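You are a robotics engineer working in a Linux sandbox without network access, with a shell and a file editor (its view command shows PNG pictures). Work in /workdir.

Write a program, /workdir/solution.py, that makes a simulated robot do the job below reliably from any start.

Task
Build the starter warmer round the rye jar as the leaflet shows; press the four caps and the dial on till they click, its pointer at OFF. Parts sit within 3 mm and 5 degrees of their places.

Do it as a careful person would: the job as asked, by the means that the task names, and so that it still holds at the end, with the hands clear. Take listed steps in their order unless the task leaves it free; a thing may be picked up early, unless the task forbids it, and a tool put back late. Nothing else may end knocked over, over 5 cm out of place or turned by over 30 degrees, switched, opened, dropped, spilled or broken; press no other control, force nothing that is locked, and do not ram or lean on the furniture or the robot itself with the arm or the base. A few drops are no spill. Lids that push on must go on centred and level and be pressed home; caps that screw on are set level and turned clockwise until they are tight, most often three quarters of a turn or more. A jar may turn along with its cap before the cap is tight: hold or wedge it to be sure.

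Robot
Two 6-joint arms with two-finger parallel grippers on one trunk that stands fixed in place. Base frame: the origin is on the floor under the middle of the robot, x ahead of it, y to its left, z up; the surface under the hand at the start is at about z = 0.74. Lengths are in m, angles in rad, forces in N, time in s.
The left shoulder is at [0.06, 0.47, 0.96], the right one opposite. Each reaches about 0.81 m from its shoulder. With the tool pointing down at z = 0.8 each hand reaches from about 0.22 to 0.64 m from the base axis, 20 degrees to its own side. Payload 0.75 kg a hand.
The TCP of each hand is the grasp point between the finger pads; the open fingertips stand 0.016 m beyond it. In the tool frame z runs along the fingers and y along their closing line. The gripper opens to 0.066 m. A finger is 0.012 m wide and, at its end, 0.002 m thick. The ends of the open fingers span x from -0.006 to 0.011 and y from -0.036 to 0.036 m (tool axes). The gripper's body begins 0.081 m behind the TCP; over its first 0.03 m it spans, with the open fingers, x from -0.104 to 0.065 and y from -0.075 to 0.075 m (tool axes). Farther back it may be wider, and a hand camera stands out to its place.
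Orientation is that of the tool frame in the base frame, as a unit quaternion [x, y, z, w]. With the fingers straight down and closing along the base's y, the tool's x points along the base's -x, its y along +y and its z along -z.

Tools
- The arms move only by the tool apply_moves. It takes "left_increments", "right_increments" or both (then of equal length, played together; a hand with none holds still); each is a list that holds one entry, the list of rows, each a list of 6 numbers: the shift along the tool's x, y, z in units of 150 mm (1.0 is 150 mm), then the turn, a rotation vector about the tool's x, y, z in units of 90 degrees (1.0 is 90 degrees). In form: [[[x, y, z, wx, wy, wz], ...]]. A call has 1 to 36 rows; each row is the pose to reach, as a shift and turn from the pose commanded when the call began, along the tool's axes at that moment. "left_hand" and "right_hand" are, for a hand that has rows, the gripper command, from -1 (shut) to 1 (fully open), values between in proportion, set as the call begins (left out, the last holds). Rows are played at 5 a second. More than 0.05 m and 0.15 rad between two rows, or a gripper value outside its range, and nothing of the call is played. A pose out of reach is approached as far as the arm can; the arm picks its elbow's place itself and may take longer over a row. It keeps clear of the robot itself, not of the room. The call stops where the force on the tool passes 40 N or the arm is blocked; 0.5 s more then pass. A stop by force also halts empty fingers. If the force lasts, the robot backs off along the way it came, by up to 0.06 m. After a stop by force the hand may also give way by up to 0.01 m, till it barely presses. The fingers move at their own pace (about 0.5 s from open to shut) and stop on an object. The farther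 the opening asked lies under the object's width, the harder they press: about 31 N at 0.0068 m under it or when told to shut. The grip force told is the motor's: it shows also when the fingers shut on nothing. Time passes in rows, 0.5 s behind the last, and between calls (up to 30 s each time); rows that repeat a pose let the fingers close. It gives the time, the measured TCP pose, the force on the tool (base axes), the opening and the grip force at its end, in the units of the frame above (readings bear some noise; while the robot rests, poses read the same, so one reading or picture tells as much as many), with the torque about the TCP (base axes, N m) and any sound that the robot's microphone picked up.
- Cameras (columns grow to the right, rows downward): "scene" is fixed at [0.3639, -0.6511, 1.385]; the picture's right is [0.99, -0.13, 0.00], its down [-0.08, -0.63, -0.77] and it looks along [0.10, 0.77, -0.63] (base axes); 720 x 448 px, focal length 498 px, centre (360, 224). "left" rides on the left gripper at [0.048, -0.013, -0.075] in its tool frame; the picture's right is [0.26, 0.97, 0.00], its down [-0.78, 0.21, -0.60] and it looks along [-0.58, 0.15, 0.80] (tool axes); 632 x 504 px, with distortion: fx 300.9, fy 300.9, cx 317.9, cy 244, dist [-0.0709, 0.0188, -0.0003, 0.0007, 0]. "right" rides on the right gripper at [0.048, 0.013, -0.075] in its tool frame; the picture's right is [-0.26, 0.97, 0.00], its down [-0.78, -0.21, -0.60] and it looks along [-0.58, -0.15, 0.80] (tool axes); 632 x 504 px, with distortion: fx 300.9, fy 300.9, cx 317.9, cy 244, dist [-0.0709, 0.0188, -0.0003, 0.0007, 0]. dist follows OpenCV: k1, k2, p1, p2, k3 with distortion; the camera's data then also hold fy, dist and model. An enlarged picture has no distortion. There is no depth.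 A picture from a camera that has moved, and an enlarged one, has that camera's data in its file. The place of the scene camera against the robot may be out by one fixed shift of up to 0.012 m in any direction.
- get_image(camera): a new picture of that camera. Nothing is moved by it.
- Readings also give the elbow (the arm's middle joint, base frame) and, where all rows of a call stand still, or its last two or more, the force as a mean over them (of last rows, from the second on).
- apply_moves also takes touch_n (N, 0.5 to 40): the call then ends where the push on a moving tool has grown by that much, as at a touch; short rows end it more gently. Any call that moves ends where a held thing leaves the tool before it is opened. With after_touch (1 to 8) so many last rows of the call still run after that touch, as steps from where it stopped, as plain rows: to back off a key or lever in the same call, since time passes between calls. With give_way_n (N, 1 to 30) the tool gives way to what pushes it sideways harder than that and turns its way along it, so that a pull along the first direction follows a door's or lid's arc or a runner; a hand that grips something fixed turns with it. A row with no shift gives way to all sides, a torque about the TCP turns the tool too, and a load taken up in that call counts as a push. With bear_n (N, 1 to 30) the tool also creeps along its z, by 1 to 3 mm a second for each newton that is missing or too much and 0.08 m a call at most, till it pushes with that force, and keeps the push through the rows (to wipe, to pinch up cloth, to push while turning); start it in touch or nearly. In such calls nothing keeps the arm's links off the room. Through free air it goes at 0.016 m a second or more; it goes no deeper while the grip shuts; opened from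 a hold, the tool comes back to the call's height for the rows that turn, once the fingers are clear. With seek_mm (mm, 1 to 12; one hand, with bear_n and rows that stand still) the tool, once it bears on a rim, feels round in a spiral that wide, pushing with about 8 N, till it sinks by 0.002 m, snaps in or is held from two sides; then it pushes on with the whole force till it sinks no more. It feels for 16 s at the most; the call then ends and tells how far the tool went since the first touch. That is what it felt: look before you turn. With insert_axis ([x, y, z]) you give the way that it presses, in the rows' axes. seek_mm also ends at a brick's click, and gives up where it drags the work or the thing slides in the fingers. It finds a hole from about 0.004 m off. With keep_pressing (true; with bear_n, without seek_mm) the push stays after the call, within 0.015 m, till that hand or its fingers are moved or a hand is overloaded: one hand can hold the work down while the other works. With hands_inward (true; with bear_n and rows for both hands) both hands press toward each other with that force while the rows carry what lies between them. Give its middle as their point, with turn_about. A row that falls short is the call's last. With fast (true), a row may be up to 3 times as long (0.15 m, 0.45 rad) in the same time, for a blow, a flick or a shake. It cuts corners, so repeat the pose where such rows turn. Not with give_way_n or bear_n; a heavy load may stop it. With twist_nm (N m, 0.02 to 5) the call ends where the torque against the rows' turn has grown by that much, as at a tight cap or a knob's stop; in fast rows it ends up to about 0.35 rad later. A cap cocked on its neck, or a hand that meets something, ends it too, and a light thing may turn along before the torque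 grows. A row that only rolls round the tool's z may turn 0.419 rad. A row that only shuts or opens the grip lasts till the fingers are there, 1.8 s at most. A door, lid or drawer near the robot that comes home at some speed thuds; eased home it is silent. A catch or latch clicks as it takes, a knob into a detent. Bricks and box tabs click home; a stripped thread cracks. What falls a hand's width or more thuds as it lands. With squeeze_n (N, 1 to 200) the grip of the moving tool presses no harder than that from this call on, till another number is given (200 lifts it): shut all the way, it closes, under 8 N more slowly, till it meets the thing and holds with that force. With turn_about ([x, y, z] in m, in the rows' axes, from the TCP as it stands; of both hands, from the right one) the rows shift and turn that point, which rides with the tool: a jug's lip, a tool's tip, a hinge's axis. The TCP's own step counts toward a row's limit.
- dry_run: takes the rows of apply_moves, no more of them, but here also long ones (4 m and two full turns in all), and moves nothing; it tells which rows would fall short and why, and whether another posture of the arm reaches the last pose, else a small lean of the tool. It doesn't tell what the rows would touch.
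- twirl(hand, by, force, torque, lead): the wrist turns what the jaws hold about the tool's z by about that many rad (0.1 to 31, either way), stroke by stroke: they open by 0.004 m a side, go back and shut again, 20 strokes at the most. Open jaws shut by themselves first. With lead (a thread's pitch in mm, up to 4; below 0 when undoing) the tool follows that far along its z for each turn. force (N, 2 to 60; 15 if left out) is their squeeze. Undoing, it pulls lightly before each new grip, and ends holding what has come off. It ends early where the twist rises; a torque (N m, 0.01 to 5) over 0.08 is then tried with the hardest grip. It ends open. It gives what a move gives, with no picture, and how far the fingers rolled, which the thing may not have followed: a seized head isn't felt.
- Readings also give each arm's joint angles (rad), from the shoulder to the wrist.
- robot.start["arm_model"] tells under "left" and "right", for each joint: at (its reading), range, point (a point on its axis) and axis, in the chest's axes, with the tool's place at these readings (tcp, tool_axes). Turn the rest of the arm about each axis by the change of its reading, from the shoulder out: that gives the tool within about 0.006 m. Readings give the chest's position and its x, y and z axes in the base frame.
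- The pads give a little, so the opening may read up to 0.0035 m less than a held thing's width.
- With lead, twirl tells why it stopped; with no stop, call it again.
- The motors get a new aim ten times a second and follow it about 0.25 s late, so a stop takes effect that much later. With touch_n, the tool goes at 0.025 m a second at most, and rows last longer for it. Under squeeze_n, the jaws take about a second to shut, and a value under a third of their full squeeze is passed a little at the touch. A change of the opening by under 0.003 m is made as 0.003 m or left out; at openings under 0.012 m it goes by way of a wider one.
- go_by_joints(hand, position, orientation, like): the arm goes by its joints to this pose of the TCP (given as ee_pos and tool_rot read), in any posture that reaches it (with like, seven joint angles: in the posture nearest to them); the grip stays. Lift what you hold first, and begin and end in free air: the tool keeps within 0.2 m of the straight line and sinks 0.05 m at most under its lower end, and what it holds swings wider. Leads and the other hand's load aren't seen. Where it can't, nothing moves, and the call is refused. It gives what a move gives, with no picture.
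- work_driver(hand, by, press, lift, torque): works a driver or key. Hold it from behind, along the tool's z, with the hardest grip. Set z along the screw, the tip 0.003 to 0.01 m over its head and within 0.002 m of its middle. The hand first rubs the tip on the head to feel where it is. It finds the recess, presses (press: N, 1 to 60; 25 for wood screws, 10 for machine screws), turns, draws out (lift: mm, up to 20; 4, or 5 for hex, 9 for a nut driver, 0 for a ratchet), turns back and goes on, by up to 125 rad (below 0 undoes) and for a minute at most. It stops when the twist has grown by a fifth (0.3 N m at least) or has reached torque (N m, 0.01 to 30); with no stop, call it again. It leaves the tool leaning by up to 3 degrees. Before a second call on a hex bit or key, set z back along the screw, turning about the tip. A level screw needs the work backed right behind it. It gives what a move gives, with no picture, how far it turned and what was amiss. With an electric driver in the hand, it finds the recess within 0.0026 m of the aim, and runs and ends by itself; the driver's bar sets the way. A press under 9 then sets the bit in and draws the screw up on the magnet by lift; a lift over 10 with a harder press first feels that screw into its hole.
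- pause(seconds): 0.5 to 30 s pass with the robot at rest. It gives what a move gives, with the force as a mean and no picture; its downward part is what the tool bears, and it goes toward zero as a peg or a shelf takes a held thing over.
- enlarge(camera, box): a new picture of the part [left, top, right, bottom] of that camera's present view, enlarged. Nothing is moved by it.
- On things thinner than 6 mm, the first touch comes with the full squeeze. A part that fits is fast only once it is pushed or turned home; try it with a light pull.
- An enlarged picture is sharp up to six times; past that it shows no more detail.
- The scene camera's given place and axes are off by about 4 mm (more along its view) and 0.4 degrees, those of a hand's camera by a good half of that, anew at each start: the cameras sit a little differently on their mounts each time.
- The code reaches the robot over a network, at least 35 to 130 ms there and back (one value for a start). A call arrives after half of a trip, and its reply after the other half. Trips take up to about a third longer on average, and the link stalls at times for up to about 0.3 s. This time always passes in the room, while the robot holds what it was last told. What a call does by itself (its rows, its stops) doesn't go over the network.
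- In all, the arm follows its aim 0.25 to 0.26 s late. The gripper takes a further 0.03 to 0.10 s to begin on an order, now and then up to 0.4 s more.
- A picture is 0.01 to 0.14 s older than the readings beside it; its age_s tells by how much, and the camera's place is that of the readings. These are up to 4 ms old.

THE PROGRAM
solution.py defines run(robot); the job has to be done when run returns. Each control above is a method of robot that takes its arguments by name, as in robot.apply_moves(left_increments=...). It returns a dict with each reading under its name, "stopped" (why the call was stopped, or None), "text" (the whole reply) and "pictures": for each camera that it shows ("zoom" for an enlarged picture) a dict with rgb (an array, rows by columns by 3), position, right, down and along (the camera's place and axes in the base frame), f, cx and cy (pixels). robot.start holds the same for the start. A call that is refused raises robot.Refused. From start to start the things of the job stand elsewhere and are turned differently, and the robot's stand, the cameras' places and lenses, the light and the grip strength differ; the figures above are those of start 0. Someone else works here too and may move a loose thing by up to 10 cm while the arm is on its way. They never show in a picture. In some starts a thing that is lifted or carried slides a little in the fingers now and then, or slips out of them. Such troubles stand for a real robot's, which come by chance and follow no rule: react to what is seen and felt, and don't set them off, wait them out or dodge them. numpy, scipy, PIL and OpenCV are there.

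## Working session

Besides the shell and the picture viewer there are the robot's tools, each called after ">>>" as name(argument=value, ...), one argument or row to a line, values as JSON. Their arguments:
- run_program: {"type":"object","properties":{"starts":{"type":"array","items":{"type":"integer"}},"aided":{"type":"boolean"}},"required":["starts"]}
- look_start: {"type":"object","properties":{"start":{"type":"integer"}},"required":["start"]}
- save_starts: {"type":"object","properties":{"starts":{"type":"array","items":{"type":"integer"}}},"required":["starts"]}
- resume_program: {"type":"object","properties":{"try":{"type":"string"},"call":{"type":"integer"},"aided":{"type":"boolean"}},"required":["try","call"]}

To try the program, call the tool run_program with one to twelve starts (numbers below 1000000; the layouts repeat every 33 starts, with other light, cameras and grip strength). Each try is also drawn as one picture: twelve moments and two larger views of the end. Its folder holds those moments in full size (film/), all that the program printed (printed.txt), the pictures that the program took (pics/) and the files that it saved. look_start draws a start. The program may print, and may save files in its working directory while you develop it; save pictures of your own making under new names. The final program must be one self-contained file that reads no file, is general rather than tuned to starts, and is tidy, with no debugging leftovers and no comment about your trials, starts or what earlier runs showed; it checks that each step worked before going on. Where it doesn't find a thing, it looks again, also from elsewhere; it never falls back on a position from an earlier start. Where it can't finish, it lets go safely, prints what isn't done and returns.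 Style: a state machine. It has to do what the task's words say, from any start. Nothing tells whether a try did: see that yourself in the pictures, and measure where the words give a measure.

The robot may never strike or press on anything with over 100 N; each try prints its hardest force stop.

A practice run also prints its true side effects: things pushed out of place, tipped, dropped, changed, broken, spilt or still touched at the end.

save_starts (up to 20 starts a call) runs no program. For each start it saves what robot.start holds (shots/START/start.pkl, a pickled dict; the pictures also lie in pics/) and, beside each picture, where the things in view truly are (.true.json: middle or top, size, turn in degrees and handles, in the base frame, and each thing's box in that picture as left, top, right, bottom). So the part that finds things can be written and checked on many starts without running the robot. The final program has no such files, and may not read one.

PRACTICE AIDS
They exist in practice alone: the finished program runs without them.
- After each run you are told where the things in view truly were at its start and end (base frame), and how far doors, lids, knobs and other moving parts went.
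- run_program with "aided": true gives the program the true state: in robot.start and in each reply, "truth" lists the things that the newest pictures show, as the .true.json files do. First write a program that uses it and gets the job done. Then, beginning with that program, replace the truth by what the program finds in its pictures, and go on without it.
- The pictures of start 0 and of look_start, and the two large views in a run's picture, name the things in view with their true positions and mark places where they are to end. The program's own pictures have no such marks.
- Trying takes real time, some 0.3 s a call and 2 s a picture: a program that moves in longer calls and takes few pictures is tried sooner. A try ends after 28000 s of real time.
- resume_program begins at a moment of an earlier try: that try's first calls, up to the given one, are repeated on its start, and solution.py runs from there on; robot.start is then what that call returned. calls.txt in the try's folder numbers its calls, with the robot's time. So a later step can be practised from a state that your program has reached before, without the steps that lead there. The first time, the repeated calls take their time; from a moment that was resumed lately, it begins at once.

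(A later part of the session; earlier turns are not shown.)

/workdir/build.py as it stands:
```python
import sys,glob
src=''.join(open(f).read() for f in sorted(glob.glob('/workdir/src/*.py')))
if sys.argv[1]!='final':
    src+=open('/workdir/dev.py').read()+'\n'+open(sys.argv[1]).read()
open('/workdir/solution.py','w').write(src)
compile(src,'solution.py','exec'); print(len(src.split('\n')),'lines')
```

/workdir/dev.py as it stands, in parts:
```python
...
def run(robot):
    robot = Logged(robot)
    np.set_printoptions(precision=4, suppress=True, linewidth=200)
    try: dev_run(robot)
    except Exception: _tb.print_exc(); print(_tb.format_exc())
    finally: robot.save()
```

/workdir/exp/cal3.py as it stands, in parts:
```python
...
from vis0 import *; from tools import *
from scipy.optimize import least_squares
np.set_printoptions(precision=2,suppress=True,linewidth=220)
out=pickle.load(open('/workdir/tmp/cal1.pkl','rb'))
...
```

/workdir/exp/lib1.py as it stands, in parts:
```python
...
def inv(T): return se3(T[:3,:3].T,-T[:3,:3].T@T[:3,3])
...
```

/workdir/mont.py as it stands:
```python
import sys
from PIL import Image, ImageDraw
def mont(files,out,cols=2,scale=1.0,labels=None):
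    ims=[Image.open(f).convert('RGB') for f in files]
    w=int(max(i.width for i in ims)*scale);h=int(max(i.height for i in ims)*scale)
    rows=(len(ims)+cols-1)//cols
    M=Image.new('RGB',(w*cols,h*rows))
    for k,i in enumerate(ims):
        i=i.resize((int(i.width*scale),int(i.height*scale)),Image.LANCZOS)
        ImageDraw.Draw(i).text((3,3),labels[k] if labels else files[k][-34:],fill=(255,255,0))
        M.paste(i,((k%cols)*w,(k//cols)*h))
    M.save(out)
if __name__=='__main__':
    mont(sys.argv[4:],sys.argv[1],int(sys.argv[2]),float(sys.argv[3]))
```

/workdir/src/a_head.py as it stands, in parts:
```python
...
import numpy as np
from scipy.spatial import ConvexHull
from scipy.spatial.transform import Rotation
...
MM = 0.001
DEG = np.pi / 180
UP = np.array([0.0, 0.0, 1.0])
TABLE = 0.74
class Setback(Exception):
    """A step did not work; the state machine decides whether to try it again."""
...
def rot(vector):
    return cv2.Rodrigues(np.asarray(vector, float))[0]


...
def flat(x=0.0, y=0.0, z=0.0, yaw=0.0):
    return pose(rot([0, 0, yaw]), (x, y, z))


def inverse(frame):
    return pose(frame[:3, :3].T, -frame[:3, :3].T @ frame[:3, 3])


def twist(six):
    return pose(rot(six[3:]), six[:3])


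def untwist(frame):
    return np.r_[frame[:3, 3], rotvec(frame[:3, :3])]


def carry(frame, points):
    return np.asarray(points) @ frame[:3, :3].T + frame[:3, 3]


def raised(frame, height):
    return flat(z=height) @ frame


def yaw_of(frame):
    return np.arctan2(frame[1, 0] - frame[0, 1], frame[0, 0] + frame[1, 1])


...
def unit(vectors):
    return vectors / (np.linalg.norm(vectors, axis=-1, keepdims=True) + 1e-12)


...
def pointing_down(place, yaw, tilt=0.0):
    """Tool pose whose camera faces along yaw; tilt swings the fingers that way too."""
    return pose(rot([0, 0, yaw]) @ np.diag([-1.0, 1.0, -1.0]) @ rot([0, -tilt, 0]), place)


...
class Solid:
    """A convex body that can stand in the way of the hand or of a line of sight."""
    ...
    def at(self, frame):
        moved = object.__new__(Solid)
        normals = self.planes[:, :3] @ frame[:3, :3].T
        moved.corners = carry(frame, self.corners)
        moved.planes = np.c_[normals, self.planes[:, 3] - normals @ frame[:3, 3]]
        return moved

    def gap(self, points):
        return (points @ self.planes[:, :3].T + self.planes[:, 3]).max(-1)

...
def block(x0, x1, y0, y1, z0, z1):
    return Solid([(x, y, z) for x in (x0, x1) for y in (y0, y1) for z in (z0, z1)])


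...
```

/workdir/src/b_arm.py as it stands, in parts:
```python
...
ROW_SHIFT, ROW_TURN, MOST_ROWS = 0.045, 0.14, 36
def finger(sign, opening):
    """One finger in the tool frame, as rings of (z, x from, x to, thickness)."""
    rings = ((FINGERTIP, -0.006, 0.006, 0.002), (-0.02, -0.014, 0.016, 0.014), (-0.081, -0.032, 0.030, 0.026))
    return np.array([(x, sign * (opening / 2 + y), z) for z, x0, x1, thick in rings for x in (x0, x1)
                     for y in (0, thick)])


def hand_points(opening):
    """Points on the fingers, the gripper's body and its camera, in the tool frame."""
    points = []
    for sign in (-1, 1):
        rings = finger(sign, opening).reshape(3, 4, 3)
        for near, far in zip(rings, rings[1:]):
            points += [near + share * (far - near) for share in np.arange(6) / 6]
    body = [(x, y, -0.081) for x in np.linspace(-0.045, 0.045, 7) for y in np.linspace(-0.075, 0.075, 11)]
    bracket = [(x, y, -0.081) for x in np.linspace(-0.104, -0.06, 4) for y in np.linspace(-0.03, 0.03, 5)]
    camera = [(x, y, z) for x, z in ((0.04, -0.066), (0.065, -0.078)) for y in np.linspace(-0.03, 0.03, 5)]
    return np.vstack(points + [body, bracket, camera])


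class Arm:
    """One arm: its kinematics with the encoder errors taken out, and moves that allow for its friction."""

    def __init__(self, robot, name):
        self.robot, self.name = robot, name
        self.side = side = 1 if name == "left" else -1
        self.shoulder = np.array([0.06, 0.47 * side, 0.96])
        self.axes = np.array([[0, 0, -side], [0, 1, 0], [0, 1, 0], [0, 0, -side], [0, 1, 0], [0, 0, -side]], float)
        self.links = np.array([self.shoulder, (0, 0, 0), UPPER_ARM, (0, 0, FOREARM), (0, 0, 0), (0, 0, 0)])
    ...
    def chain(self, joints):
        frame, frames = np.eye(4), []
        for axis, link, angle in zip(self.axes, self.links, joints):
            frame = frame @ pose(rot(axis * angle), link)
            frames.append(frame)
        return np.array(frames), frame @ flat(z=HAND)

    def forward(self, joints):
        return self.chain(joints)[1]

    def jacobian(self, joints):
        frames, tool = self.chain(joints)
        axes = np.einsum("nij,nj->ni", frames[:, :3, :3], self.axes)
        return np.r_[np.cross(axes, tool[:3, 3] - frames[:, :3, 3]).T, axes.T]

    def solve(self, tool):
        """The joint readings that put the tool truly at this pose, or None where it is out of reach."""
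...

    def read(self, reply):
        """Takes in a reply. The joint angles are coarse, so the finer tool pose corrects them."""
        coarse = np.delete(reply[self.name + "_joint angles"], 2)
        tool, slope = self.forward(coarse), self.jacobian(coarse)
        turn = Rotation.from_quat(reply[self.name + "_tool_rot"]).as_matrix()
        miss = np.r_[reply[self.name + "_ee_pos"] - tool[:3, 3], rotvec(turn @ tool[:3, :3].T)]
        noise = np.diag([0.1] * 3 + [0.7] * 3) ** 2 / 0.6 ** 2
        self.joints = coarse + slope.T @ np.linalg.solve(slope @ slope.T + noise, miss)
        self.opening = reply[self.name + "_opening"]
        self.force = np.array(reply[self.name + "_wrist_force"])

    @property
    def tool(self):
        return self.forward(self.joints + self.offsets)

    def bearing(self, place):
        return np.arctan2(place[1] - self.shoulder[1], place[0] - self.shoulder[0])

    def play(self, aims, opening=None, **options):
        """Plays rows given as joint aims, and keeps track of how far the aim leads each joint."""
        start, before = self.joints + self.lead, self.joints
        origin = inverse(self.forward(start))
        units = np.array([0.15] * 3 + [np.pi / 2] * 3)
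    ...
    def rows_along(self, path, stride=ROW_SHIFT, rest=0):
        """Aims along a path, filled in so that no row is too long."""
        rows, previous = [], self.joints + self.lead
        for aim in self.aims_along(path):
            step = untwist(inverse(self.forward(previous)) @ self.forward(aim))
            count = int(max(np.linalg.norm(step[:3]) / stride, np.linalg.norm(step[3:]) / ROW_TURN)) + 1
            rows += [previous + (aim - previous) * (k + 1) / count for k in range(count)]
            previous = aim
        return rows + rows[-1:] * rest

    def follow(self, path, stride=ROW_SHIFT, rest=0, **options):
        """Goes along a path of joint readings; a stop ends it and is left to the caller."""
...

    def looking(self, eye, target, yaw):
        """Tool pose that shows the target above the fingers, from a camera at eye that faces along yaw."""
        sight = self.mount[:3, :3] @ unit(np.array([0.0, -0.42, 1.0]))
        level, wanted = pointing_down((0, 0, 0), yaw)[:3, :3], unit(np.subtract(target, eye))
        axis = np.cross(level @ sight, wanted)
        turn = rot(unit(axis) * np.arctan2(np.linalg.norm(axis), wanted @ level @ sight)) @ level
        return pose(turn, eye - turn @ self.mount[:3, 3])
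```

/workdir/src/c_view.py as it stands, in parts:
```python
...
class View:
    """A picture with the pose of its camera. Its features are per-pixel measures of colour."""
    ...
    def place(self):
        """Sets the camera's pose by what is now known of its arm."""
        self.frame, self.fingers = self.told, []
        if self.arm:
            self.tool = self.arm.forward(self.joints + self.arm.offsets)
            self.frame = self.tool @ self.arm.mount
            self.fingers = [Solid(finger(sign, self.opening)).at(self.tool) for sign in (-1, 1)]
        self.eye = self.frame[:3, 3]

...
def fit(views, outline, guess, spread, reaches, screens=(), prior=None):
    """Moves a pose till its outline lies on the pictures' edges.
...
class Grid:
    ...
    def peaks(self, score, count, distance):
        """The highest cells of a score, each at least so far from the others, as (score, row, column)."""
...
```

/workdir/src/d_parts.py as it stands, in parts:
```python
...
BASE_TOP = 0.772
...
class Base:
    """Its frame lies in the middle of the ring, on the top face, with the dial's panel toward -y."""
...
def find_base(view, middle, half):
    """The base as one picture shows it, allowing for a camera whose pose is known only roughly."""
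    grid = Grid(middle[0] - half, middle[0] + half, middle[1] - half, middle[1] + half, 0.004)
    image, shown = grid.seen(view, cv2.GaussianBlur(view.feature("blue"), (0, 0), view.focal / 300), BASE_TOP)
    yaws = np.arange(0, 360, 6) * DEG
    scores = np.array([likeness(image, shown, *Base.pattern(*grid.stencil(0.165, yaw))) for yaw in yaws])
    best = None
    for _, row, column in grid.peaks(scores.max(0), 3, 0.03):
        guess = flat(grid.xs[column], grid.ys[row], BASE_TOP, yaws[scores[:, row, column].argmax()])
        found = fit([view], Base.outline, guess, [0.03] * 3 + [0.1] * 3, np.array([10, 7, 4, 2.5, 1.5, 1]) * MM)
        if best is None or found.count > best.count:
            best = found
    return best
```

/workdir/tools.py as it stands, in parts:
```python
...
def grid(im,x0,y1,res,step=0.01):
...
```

View /workdir/tmp/a.png

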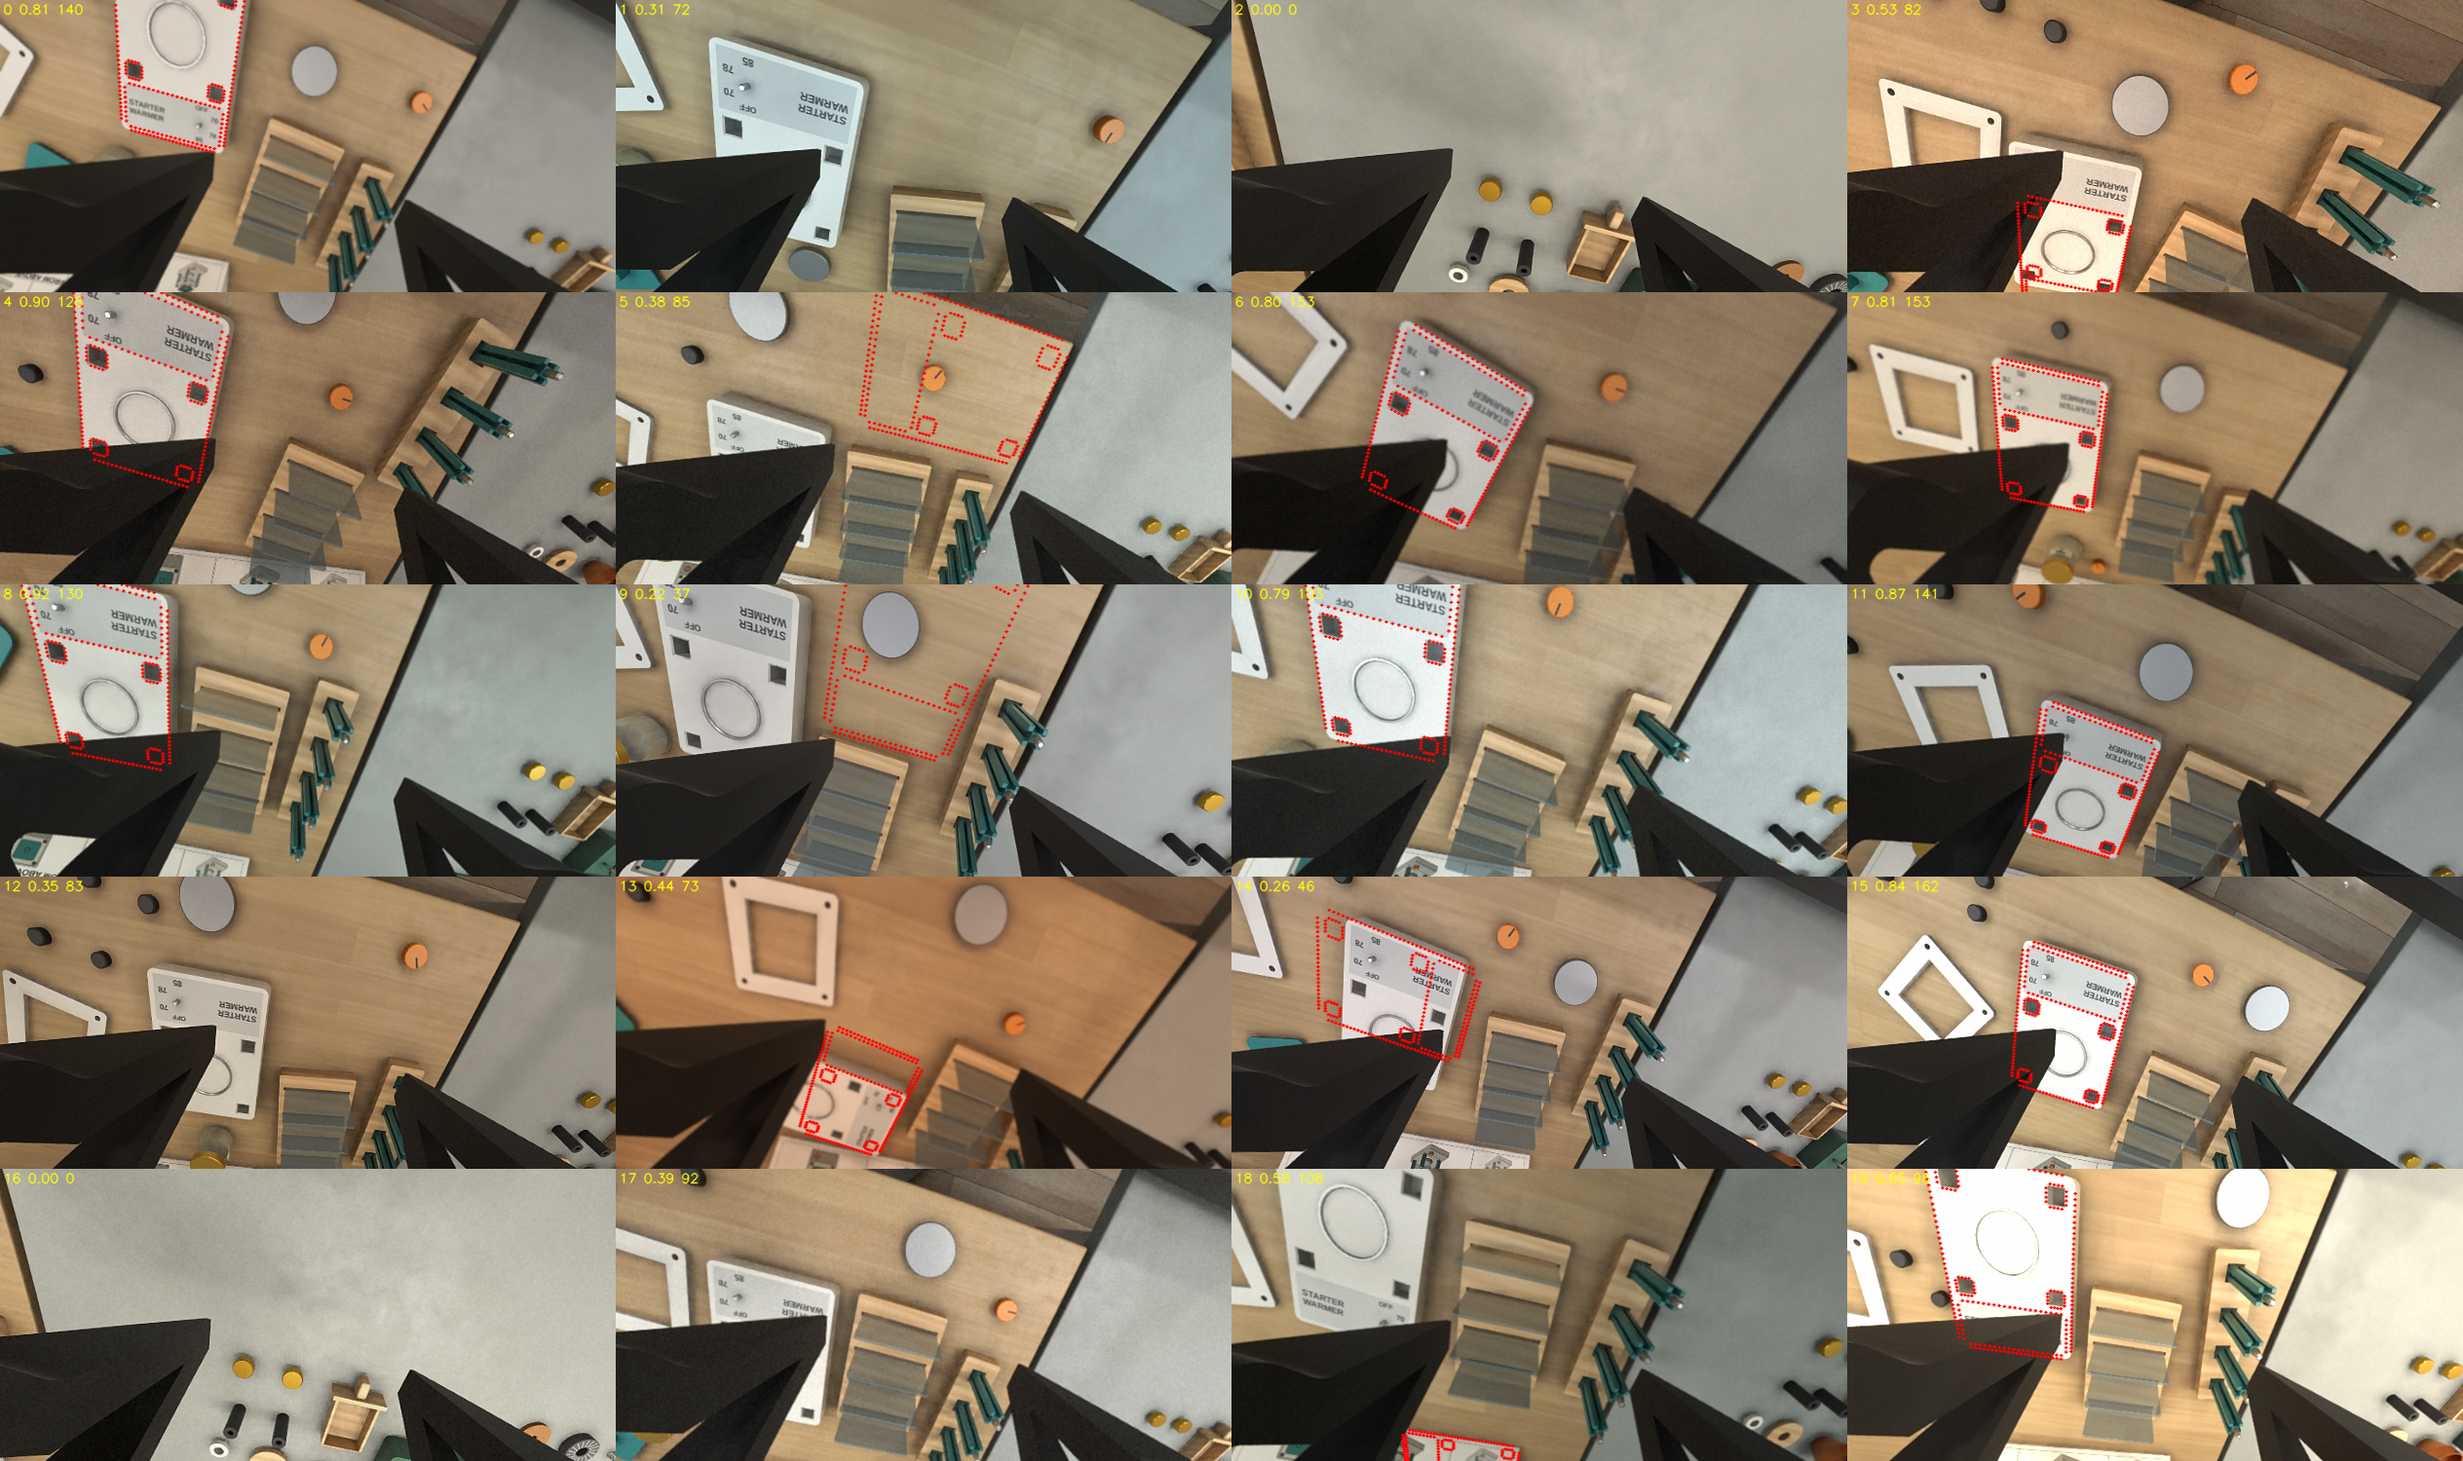

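```bash
cd /workdir && python3 - <<'EOF'
import re
p='src/d_parts.py';s=open(p).read()
a=s.index('    best = None\n')
s=s[:a]+'''    fits = []
    for sector in np.split(np.arange(len(yaws)), 6):
        for score, row, column in grid.peaks(scores[sector].max(0), 2, 0.05):
            if score > 0.6 * scores.max():
                yaw = yaws[sector[scores[sector, row, column].argmax()]]
                fits.append(fit([view], Base.outline, flat(grid.xs[column], grid.ys[row], BASE_TOP, yaw),
                                [0.03] * 3 + [0.1] * 3, np.array([10, 7, 4, 2.5, 1.5, 1]) * MM))
    best = max(fits, key=lambda found: found.count * found.support, default=None)
    return best if best and best.support > 0.65 and best.count > 90 else None
'''
open(p,'w').write(s)

p='src/b_arm.py';s=open(p).read()
a=s.index('def hand_points');b=s.index('class Arm:')
s=s[:a]+'''def hand_points(opening):
    """Points on the fingers, the gripper's body, its camera and the wrist, in the tool frame."""
    points = []
    for sign in (-1, 1):
        rings = finger(sign, opening).reshape(3, 4, 3)
        for near, far in zip(rings, rings[1:]):
            points += [near + share * (far - near) for share in np.arange(6) / 6]
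    body = [(x, y, -0.081) for x in np.linspace(-0.045, 0.045, 7) for y in np.linspace(-0.075, 0.075, 11)]
    bracket = [(x, y, -0.09) for x in np.linspace(-0.104, -0.06, 4) for y in np.linspace(-0.03, 0.03, 5)]
    camera = [(x, y, z) for x, z in ((0.04, -0.066), (0.065, -0.078), (0.065, -0.11)) for y in np.linspace(-0.03, 0.03, 5)]
    wrist = [(x, y, z) for z in np.linspace(-0.11, -0.23, 6) for x in (-0.04, 0.04) for y in (-0.04, 0, 0.04)]
    return np.vstack(points + [body, bracket, camera, wrist])


'''+s[b:]
s=s.replace('''    def read(self, reply):''','''    def drawn_in(self, tool, most=0.3):
        """Joint readings for the nearest pose toward the shoulder that is within reach, or None."""
        inward = unit(self.shoulder[:2] - tool[:2, 3])
        for distance in np.arange(0, most, 0.004):
            joints = self.solve(flat(*inward * distance) @ tool)
            if joints is not None:
                return joints

    def points(self, joints, hand):
        """Where points given in the tool frame, and the underside of the forearm, lie at these readings."""
        frames, tool = self.chain(joints + self.offsets)
        forearm = np.linspace(frames[2, :3, 3], frames[3, :3, 3], 12) - 0.04 * UP
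        return np.vstack([carry(tool, hand), forearm])

    def read(self, reply):''')
s=s.replace('''    @property
    def tool(self):
        return self.forward(self.joints + self.offsets)
''','''    def tool_at(self, joints):
        return self.forward(joints + self.offsets)

    @property
    def tool(self):
        return self.tool_at(self.joints)
''')
s=s.replace('''    def looking(self,''','''    def rest(self, seconds=0.5):
        reply = self.robot.pause(seconds=seconds)
        self.read(reply)
        return reply

    def looking(self,''')
open(p,'w').write(s)

p='src/c_view.py';s=open(p).read()
s=s.replace("self.tool = self.arm.forward(self.joints + self.arm.offsets)","self.tool = self.arm.tool_at(self.joints)")
open(p,'w').write(s)
p='src/a_head.py';s=open(p).read()
s=s.replace("from scipy.spatial import ConvexHull","from scipy.optimize import least_squares\nfrom scipy.spatial import ConvexHull")
open(p,'w').write(s)
EOF
cat > src/e_bench.py <<'EOF'


# ---------------------------------------------------------------- the bench

TABLE_TOP = block(0, 1.2, -1, 1, 0.6, TABLE)
UNSURVEYED = block(0.2, 0.75, -0.6, 0.6, TABLE, 0.885)
NEIGHBOURS = [block(0.2, 1, 0.5, 1, TABLE, 0.86), block(0.2, 1, -1, -0.42, TABLE, 0.84)]
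LEAFLET = Solid([(x, y, z) for x, z in ((0.71, TABLE), (0.84, 1.05), (1.0, TABLE)) for y in (-1, 1)])


def clearance(points, solids):
    return min(solid.gap(points).min() for solid in solids)


class Bench:
    """What is known of the things on the table, and the means to look at them and to move among them."""

    def __init__(self, robot):
        self.robot = robot
        self.left, self.right = self.arms = Arm(robot, "left"), Arm(robot, "right")
        self.lenses = {arm: robot.start["pictures"][arm.name] for arm in self.arms}
        self.base = None
        self.sightings = []

    def obstacles(self):
        return [TABLE_TOP, LEAFLET, UNSURVEYED] + NEIGHBOURS

    # ---- moving

    def route(self, arm, start, goal, load=None):
        """The lowest way up, across and down between two sets of joint readings that keeps clear."""
        hand, solids = hand_points(arm.opening), self.obstacles()
        hand = hand if load is None else np.vstack([hand, load])

        def room(path):
            return clearance(np.vstack([arm.points(joints, hand) for joints in path]), solids)

        def rise(joints, height):
            tool = arm.tool_at(joints)
            count = int(np.ceil(max(height - tool[2, 3], 0) / 0.03))
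            return [joints] + [arm.drawn_in(raised(tool, (height - tool[2, 3]) * (k + 1) / count)) for k in range(count)]

        ends = min(room([start]), room([goal]))
        best = None
        for height in np.arange(min(arm.tool_at(start)[2, 3], arm.tool_at(goal)[2, 3]), 1.12, 0.025):
            up, down = rise(start, height), rise(goal, height)[::-1]
            if any(joints is None for joints in up + down):
                break
            across = list(np.linspace(up[-1], down[0], int(abs(down[0] - up[-1]).max() / 0.04) + 2))
            free = min(room(across) - 0.01, room(up + down))
            if best is None or free > best[0]:
                best = free, up[1:] + up[-1:] * (len(up) > 1) + across[-1:] * (1 + (len(down) > 1)) + down[1:]
            if free > min(0.015, ends - 0.001):
                break
        return best[1] if best and best[0] > min(0, ends - 0.011) else None

    def travel(self, arm, goal, **options):
        path = None if goal is None else self.route(arm, arm.joints, goal)
        if path is None:
            raise Setback(f"no clear way for the {arm.name} arm")
        reply = arm.follow(path, rest=1, **options)
        if reply["stopped"]:
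            raise Setback(f"the {arm.name} arm was stopped on its way: {reply['stopped']}")

    def park(self, arm):
        self.travel(arm, arm.solve(pointing_down((0.33, 0.45 * arm.side, 1.06), 0)))

    # ---- looking

    def picture(self, arm, around=None, margin=0.02):
        """A new picture from a hand at rest; enlarged, where points are given, to what lies round them."""
        if around is None:
            return View(self.robot.get_image(camera=arm.name)["pictures"][arm.name], arm)
        whole = View(self.lenses[arm], arm)
        pixels = whole.pixels(around)
        pad = margin * whole.focal / np.linalg.norm(around.mean(0) - whole.eye)
        low, high = np.clip(pixels.min(0) - pad, 0, whole.size), np.clip(pixels.max(0) + pad, 0, whole.size)
        size = whole.size * np.clip(((high - low) / whole.size).max(), 1 / 5, 1)
        corner = np.clip((low + high - size) / 2, 0, whole.size - size)
        box = [int(round(value)) for value in (*corner, *corner + size)]
        return View(self.robot.enlarge(camera=arm.name, box=box)["pictures"]["zoom"], arm)

    def face(self, arm, target, height, away=0.0, round_by=0.0, turn=0.0, **options):
        """Shows a point to a hand's camera, from a height over it and some way toward the shoulder."""
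        bearing = arm.bearing(target)
        for extra in np.arange(0, 0.3, 0.02):
            eye = target + height * UP - rot([0, 0, bearing + round_by]) @ [away, 0, 0] - rot([0, 0, bearing]) @ [extra, 0, 0]
            joints = arm.solve(arm.looking(eye, target, bearing + turn))
            if joints is not None and clearance(arm.points(joints, hand_points(arm.opening)), self.obstacles()) > 0.015:
                self.travel(arm, joints, **options)
                arm.rest()
                return True
        return False

    # ---- calibration

    def search_base(self):
        for arm, x, y in ((self.left, 0.46, 0.08), (self.left, 0.56, 0.1), (self.left, 0.38, 0.02),
                          (self.right, 0.5, -0.1), (self.left, 0.48, 0.25), (self.right, 0.4, -0.2)):
            if self.face(arm, np.array([x, y, BASE_TOP]), 0.36, 0.1, opening=0):
                found = find_base(self.picture(arm), (x, y), 0.3)
                if found:
                    self.base = flat(*found.frame[:2, 3], BASE_TOP, yaw_of(found.frame))
                    return
        raise Setback("the base is not in sight")

    def sight_base(self, arm):
        """Measures the base from several postures of an arm, and corrects the arm's errors by them."""
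        middle = carry(self.base, [0, -0.0285, 0])
        postures = ((0.32, 0.1, 0, 0), (0.25, 0.14, 70, -50), (0.25, 0.05, 0, -115), (0.24, 0.24, 0, -20),
                    (0.3, 0.18, -60, -30), (0.25, 0.14, -70, 60), (0.25, 0.05, 0, 115), (0.3, 0.18, 60, 40))
        seen = 0
        for height, away, round_by, turn in postures:
            if not self.face(arm, middle, height, away, round_by * DEG, turn * DEG, opening=0):
                continue
            view = self.picture(arm, Base.solid.at(self.base).corners, 0.015 if seen > 2 else 0.04)
            found = find_base(view, middle, 0.2)
            if found:
                seen += 1
                spread = np.linalg.inv(found.information) + np.diag([0.2 * MM] * 3 + [0.0007] * 3) ** 2
                self.sightings.append((arm, view.joints, inverse(view.frame) @ found.frame,
                                       np.linalg.cholesky(np.linalg.inv(spread)).T))
                misses = self.calibrate()
        if seen < 5:
            raise Setback(f"the {arm.name} camera does not see the base well enough")
        return misses

    def calibrate(self):
        """Finds the encoder offsets, camera mounts and base pose that explain all sightings of the base."""
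        spreads = np.r_[([0.02] * 3 + [0.05] * 3 + [0.002] * 3 + [0.004] * 3) * 2, 1, 1, 0.0005, 10]
        first = self.base.copy()
        first[2, 3] = BASE_TOP

        def misses(values):
            for arm, own in zip(self.arms, (values[:24] * spreads[:24]).reshape(2, 12)):
                arm.offsets, arm.mount = own[:6], arm.drawn_mount @ twist(own[6:])
            self.base = first @ flat(*values[24:] * spreads[24:])
            return np.array([weight @ untwist(inverse(arm.tool_at(joints) @ arm.mount @ seen) @ self.base)
                             for arm, joints, seen, weight in self.sightings])

        values = least_squares(lambda values: np.r_[misses(values).ravel(), values], np.zeros(28), x_scale="jac",
                               loss="soft_l1", f_scale=2, max_nfev=25).x
        return misses(values)
EOF
cat > exp/r_cal.py <<'EOF'
def dev_run(robot):
    b=Bench(robot)
    b.park(b.right)
    b.search_base()
    views=[]
    for arm in b.arms:
        m=b.sight_base(arm)
        print(arm.name,'off',arm.offsets*1e3,'mount',untwist(inverse(arm.drawn_mount)@arm.mount)*1e3,'n',len(m),'rms',np.sqrt((m**2).mean(1)).round(1))
        spots=((.33,.05),(.55,.05),(.58,.3),(.33,.3)) if arm.side>0 else ((.33,-.02),(.55,-.02),(.58,-.25),(.35,-.25))
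        for x,y in spots:
            b.face(arm,np.array([x,y,TABLE]),.36,.08,0,-arm.bearing((x,y)))
            v=b.picture(arm);views.append((arm.name,v.joints,v.opening,len(robot.log)-1))
        b.park(arm)
    robot.get_image(camera='scene')
    print('base centre',carry(b.base,[0,-.0285,0]),yaw_of(b.base)/DEG)
    _pk.dump(dict(cal={a.name:(a.offsets,a.mount) for a in b.arms},base=b.base,views=views,sight=[(s[0].name,)+s[1:] for s in b.sightings]),open('cal.pkl','wb'))
EOF
python3 build.py exp/r_cal.py
```

```text
775 lines
```

>>> run_program(
  starts=[0,13],
)

```text
start 0: the program ran to its end; ended at 0 s after 1 calls; force stops 0; side effects: none; picture: runs/007_start0/film.png
truly, at the start (base frame, m): warmer base middle [0.378, 0.064, 0.762], turned 93.0 degrees; heat plate middle [0.338, 0.223, 0.746], turned -98.0 degrees; rye starter jar middle [0.548, -0.014, 0.778], turned 30.0 degrees; corner post middle [0.446, 0.35, 0.813], turned -90.0 degrees; warmer pane middle [0.432, 0.239, 0.794], turned -94.0 degrees; corner post middle [0.496, 0.35, 0.813], turned -90.0 degrees; warmer pane middle [0.477, 0.236, 0.794], turned -94.0 degrees; corner post middle [0.546, 0.35, 0.813], turned -90.0 degrees; warmer pane middle [0.522, 0.233, 0.794], turned -94.0 degrees; corner post middle [0.596, 0.35, 0.813], turned -90.0 degrees; warmer pane middle [0.567, 0.23, 0.794], turned -94.0 degrees; top frame middle [0.449, -0.206, 0.744], turned 148.0 degrees; warmer lid middle [0.606, -0.122, 0.755], turned 71.0 degrees; post cap middle [0.293, -0.072, 0.746], turned -91.0 degrees; post cap middle [0.334, -0.049, 0.746], turned -169.0 degrees; post cap middle [0.333, -0.093, 0.746], turned -34.0 degrees
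truly, at the end (base frame, m): warmer base middle [0.378, 0.064, 0.762], turned 93.0 degrees; heat plate middle [0.338, 0.223, 0.746], turned -98.0 degrees; rye starter jar middle [0.548, -0.014, 0.778], turned 30.0 degrees; corner post middle [0.446, 0.35, 0.813], turned -90.0 degrees; warmer pane middle [0.432, 0.239, 0.794], turned -94.0 degrees; corner post middle [0.496, 0.35, 0.813], turned -90.0 degrees; warmer pane middle [0.477, 0.236, 0.794], turned -94.0 degrees; corner post middle [0.546, 0.35, 0.813], turned -90.0 degrees; warmer pane middle [0.522, 0.233, 0.794], turned -94.0 degrees; corner post middle [0.596, 0.35, 0.813], turned -90.0 degrees; warmer pane middle [0.567, 0.23, 0.794], turned -94.0 degrees; top frame middle [0.449, -0.206, 0.744], turned 148.0 degrees; warmer lid middle [0.606, -0.122, 0.755], turned 71.0 degrees; post cap middle [0.293, -0.072, 0.746], turned -91.0 degrees; post cap middle [0.334, -0.049, 0.746], turned -169.0 degrees; post cap middle [0.333, -0.093, 0.746], turned -34.0 degrees
REFUSED row 1 steps farther than a row can; nothing moved
Traceback (most recent call last):
  File "solution.py", line 755, in run
    try: dev_run(robot)
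         ~~~~~~~^^^^^^^
  File "solution.py", line 761, in dev_run
    b.park(b.right)
    ~~~~~~^^^^^^^^^
  File "solution.py", line 647, in park
    self.travel(arm, arm.solve(pointing_down((0.33, 0.45 * arm.side, 1.06), 0)))
    ~~~~~~~~~~~^^^^^^^^^^^^^^^^^^^^^^^^^^^^^^^^^^^^^^^^^^^^^^^^^^^^^^^^^^^^^^^^^
  File "solution.py", line 642, in travel
    reply = arm.follow(path, rest=1, **options)
  File "solution.py", line 292, in follow
    reply = self.play(rows[first:first + MOST_ROWS], **options)
  File "solution.py", line 256, in play
    reply = self.robot.apply_moves(**options)
  File "solution.py", line 741, in call
    try: r = getattr(s._r, name)(**k)
             ~~~~~~~~~~~~~~~~~~~^^^^^
Refused: row 1 steps farther than a row can; nothing moved
Traceback (most recent call last):
  File "solution.py", line 755, in run
    try: dev_run(robot)
         ~~~~~~~^^^^^^^
  File "solution.py", line 761, in dev_run
    b.park(b.right)
    ~~~~~~^^^^^^^^^
  File "solution.py", line 647, in park
    self.travel(arm, arm.solve(pointing_down((0.33, 0.45 * arm.side, 1.06), 0)))
    ~~~~~~~~~~~^^^^^^^^^^^^^^^^^^^^^^^^^^^^^^^^^^^^^^^^^^^^^^^^^^^^^^^^^^^^^^^^^
  File "solution.py", line 642, in travel
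    reply = arm.follow(path, rest=1, **options)
  File "solution.py", line 292, in follow
    reply = self.play(rows[first:first + MOST_ROWS], **options)
  File "solution.py", line 256, in play
    reply = self.robot.apply_moves(**options)
  File "solution.py", line 741, in call
    try: r = getattr(s._r, name)(**k)
             ~~~~~~~~~~~~~~~~~~~^^^^^
Refused: row 1 steps farther than a row can; nothing moved

start 13: the program ran to its end; ended at 0 s after 1 calls; force stops 0; side effects: none; picture: runs/007_start13/film.png
truly, at the start (base frame, m): warmer base middle [0.604, 0.133, 0.762], turned 173.0 degrees; heat plate middle [0.313, 0.252, 0.746], turned -42.0 degrees; rye starter jar middle [0.418, -0.203, 0.778], turned 12.0 degrees; corner post middle [0.512, 0.429, 0.813], turned -83.0 degrees; warmer pane middle [0.483, 0.329, 0.794], turned -96.0 degrees; corner post middle [0.561, 0.435, 0.813], turned -83.0 degrees; warmer pane middle [0.528, 0.324, 0.794], turned -96.0 degrees; corner post middle [0.611, 0.441, 0.813], turned -83.0 degrees; warmer pane middle [0.573, 0.319, 0.794], turned -96.0 degrees; corner post middle [0.661, 0.447, 0.813], turned -83.0 degrees; warmer pane middle [0.618, 0.314, 0.794], turned -96.0 degrees; top frame middle [0.407, 0.046, 0.744], turned -85.0 degrees; warmer lid middle [0.563, -0.211, 0.755], turned 129.0 degrees; post cap middle [0.277, 0.161, 0.746], turned 176.0 degrees; post cap middle [0.29, 0.054, 0.746], turned 6.0 degrees; post cap middle [0.32, -0.062, 0.746], turned -164.0 degrees
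truly, at the end (base frame, m): warmer base middle [0.604, 0.133, 0.762], turned 173.0 degrees; heat plate middle [0.313, 0.252, 0.746], turned -42.0 degrees; rye starter jar middle [0.418, -0.203, 0.778], turned 12.0 degrees; corner post middle [0.512, 0.429, 0.813], turned -83.0 degrees; warmer pane middle [0.483, 0.329, 0.794], turned -96.0 degrees; corner post middle [0.561, 0.435, 0.813], turned -83.0 degrees; warmer pane middle [0.528, 0.324, 0.794], turned -96.0 degrees; corner post middle [0.611, 0.441, 0.813], turned -83.0 degrees; warmer pane middle [0.573, 0.319, 0.794], turned -96.0 degrees; corner post middle [0.661, 0.447, 0.813], turned -83.0 degrees; warmer pane middle [0.618, 0.314, 0.794], turned -96.0 degrees; top frame middle [0.407, 0.046, 0.744], turned -85.0 degrees; warmer lid middle [0.563, -0.211, 0.755], turned 129.0 degrees; post cap middle [0.277, 0.161, 0.746], turned 176.0 degrees; post cap middle [0.29, 0.054, 0.746], turned 6.0 degrees; post cap middle [0.32, -0.062, 0.746], turned -164.0 degrees
REFUSED row 1 steps farther than a row can; nothing moved
Traceback (most recent call last):
  File "solution.py", line 755, in run
    try: dev_run(robot)
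         ~~~~~~~^^^^^^^
  File "solution.py", line 761, in dev_run
    b.park(b.right)
    ~~~~~~^^^^^^^^^
  File "solution.py", line 647, in park
    self.travel(arm, arm.solve(pointing_down((0.33, 0.45 * arm.side, 1.06), 0)))
    ~~~~~~~~~~~^^^^^^^^^^^^^^^^^^^^^^^^^^^^^^^^^^^^^^^^^^^^^^^^^^^^^^^^^^^^^^^^^
  File "solution.py", line 642, in travel
    reply = arm.follow(path, rest=1, **options)
  File "solution.py", line 292, in follow
    reply = self.play(rows[first:first + MOST_ROWS], **options)
  File "solution.py", line 256, in play
    reply = self.robot.apply_moves(**options)
  File "solution.py", line 741, in call
    try: r = getattr(s._r, name)(**k)
             ~~~~~~~~~~~~~~~~~~~^^^^^
Refused: row 1 steps farther than a row can; nothing moved
Traceback (most recent call last):
  File "solution.py", line 755, in run
    try: dev_run(robot)
         ~~~~~~~^^^^^^^
  File "solution.py", line 761, in dev_run
    b.park(b.right)
    ~~~~~~^^^^^^^^^
  File "solution.py", line 647, in park
    self.travel(arm, arm.solve(pointing_down((0.33, 0.45 * arm.side, 1.06), 0)))
    ~~~~~~~~~~~^^^^^^^^^^^^^^^^^^^^^^^^^^^^^^^^^^^^^^^^^^^^^^^^^^^^^^^^^^^^^^^^^
  File "solution.py", line 642, in travel
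    reply = arm.follow(path, rest=1, **options)
  File "solution.py", line 292, in follow
    reply = self.play(rows[first:first + MOST_ROWS], **options)
  File "solution.py", line 256, in play
    reply = self.robot.apply_moves(**options)
  File "solution.py", line 741, in call
    try: r = getattr(s._r, name)(**k)
             ~~~~~~~~~~~~~~~~~~~^^^^^
Refused: row 1 steps farther than a row can; nothing moved
```

```bash
cd /workdir && python3 - <<'EOF'
p='src/b_arm.py';s=open(p).read()
s=s.replace('''            step = untwist(inverse(self.forward(previous)) @ self.forward(aim))
            count = int(max(np.linalg.norm(step[:3]) / stride, np.linalg.norm(step[3:]) / ROW_TURN)) + 1
''','''            steps = np.array([self.jacobian(joints) @ (aim - previous) for joints in np.linspace(previous, aim, 4)])
            count = int((np.linalg.norm(steps.reshape(-1, 2, 3), axis=2) / [stride, ROW_TURN]).max()) + 1
''')
open(p,'w').write(s)
p='dev.py';s=open(p).read()
s=s.replace("_tb.print_exc(); print(_tb.format_exc())","print('\\n'.join(l for l in _tb.format_exc().split('\\n') if '~~' not in l and '^^' not in l)[-900:])")
open(p,'w').write(s)
EOF
python3 build.py exp/r_cal.py
```

```text
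775 lines
```

>>> run_program(
  starts=[13],
)

```text
start 13: the program ran to its end; ended at 133 s after 79 calls; force stops 0; side effects: none; picture: runs/008_start13/film.png
truly, at the start (base frame, m): warmer base middle [0.604, 0.133, 0.762], turned 173.0 degrees; heat plate middle [0.313, 0.252, 0.746], turned -42.0 degrees; rye starter jar middle [0.418, -0.203, 0.778], turned 12.0 degrees; corner post middle [0.512, 0.429, 0.813], turned -83.0 degrees; warmer pane middle [0.483, 0.329, 0.794], turned -96.0 degrees; corner post middle [0.561, 0.435, 0.813], turned -83.0 degrees; warmer pane middle [0.528, 0.324, 0.794], turned -96.0 degrees; corner post middle [0.611, 0.441, 0.813], turned -83.0 degrees; warmer pane middle [0.573, 0.319, 0.794], turned -96.0 degrees; corner post middle [0.661, 0.447, 0.813], turned -83.0 degrees; warmer pane middle [0.618, 0.314, 0.794], turned -96.0 degrees; top frame middle [0.407, 0.046, 0.744], turned -85.0 degrees; warmer lid middle [0.563, -0.211, 0.755], turned 129.0 degrees; post cap middle [0.277, 0.161, 0.746], turned 176.0 degrees; post cap middle [0.29, 0.054, 0.746], turned 6.0 degrees; post cap middle [0.32, -0.062, 0.746], turned -164.0 degrees
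truly, at the end (base frame, m): warmer base middle [0.604, 0.133, 0.762], turned 173.0 degrees; heat plate middle [0.313, 0.252, 0.746], turned -42.0 degrees; rye starter jar middle [0.418, -0.203, 0.778], turned 12.0 degrees; corner post middle [0.512, 0.429, 0.813], turned -83.0 degrees; warmer pane middle [0.483, 0.329, 0.794], turned -96.0 degrees; corner post middle [0.561, 0.435, 0.813], turned -83.0 degrees; warmer pane middle [0.528, 0.324, 0.794], turned -96.0 degrees; corner post middle [0.611, 0.441, 0.813], turned -83.0 degrees; warmer pane middle [0.573, 0.319, 0.794], turned -96.0 degrees; corner post middle [0.661, 0.447, 0.813], turned -83.0 degrees; warmer pane middle [0.618, 0.314, 0.794], turned -96.0 degrees; top frame middle [0.407, 0.046, 0.744], turned -85.0 degrees; warmer lid middle [0.563, -0.211, 0.755], turned 129.0 degrees; post cap middle [0.277, 0.161, 0.746], turned 176.0 degrees; post cap middle [0.29, 0.054, 0.746], turned 6.0 degrees; post cap middle [0.32, -0.062, 0.746], turned -164.0 degrees
left off [ -0.0012   5.4208  -8.121   -3.9278 -24.5608  51.8684] mount [1.4261 1.8669 3.2697 0.9513 2.1444 0.8509] n 8 rms [1.  0.9 1.4 0.9 0.9 0.5 0.8 0.5]
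right off [-15.3872  -0.1299   0.642   20.6373   3.0888 -81.462 ] mount [ 0.2569  1.3252 -2.6025 -2.9355  0.8201  0.0395] n 16 rms [1.  0.8 1.5 0.9 0.8 0.7 0.9 0.4 0.6 0.4 0.3 0.5 0.9 0.7 0.6 0.7]
base centre [0.6084 0.1294 0.7729] 172.45548317824853
```

```bash
cd /workdir && python3 mont.py tmp/a.png 6 0.62 $(ls runs/008_start13/pics/*.png | grep -v /000_)
```

```text
(no output)
```

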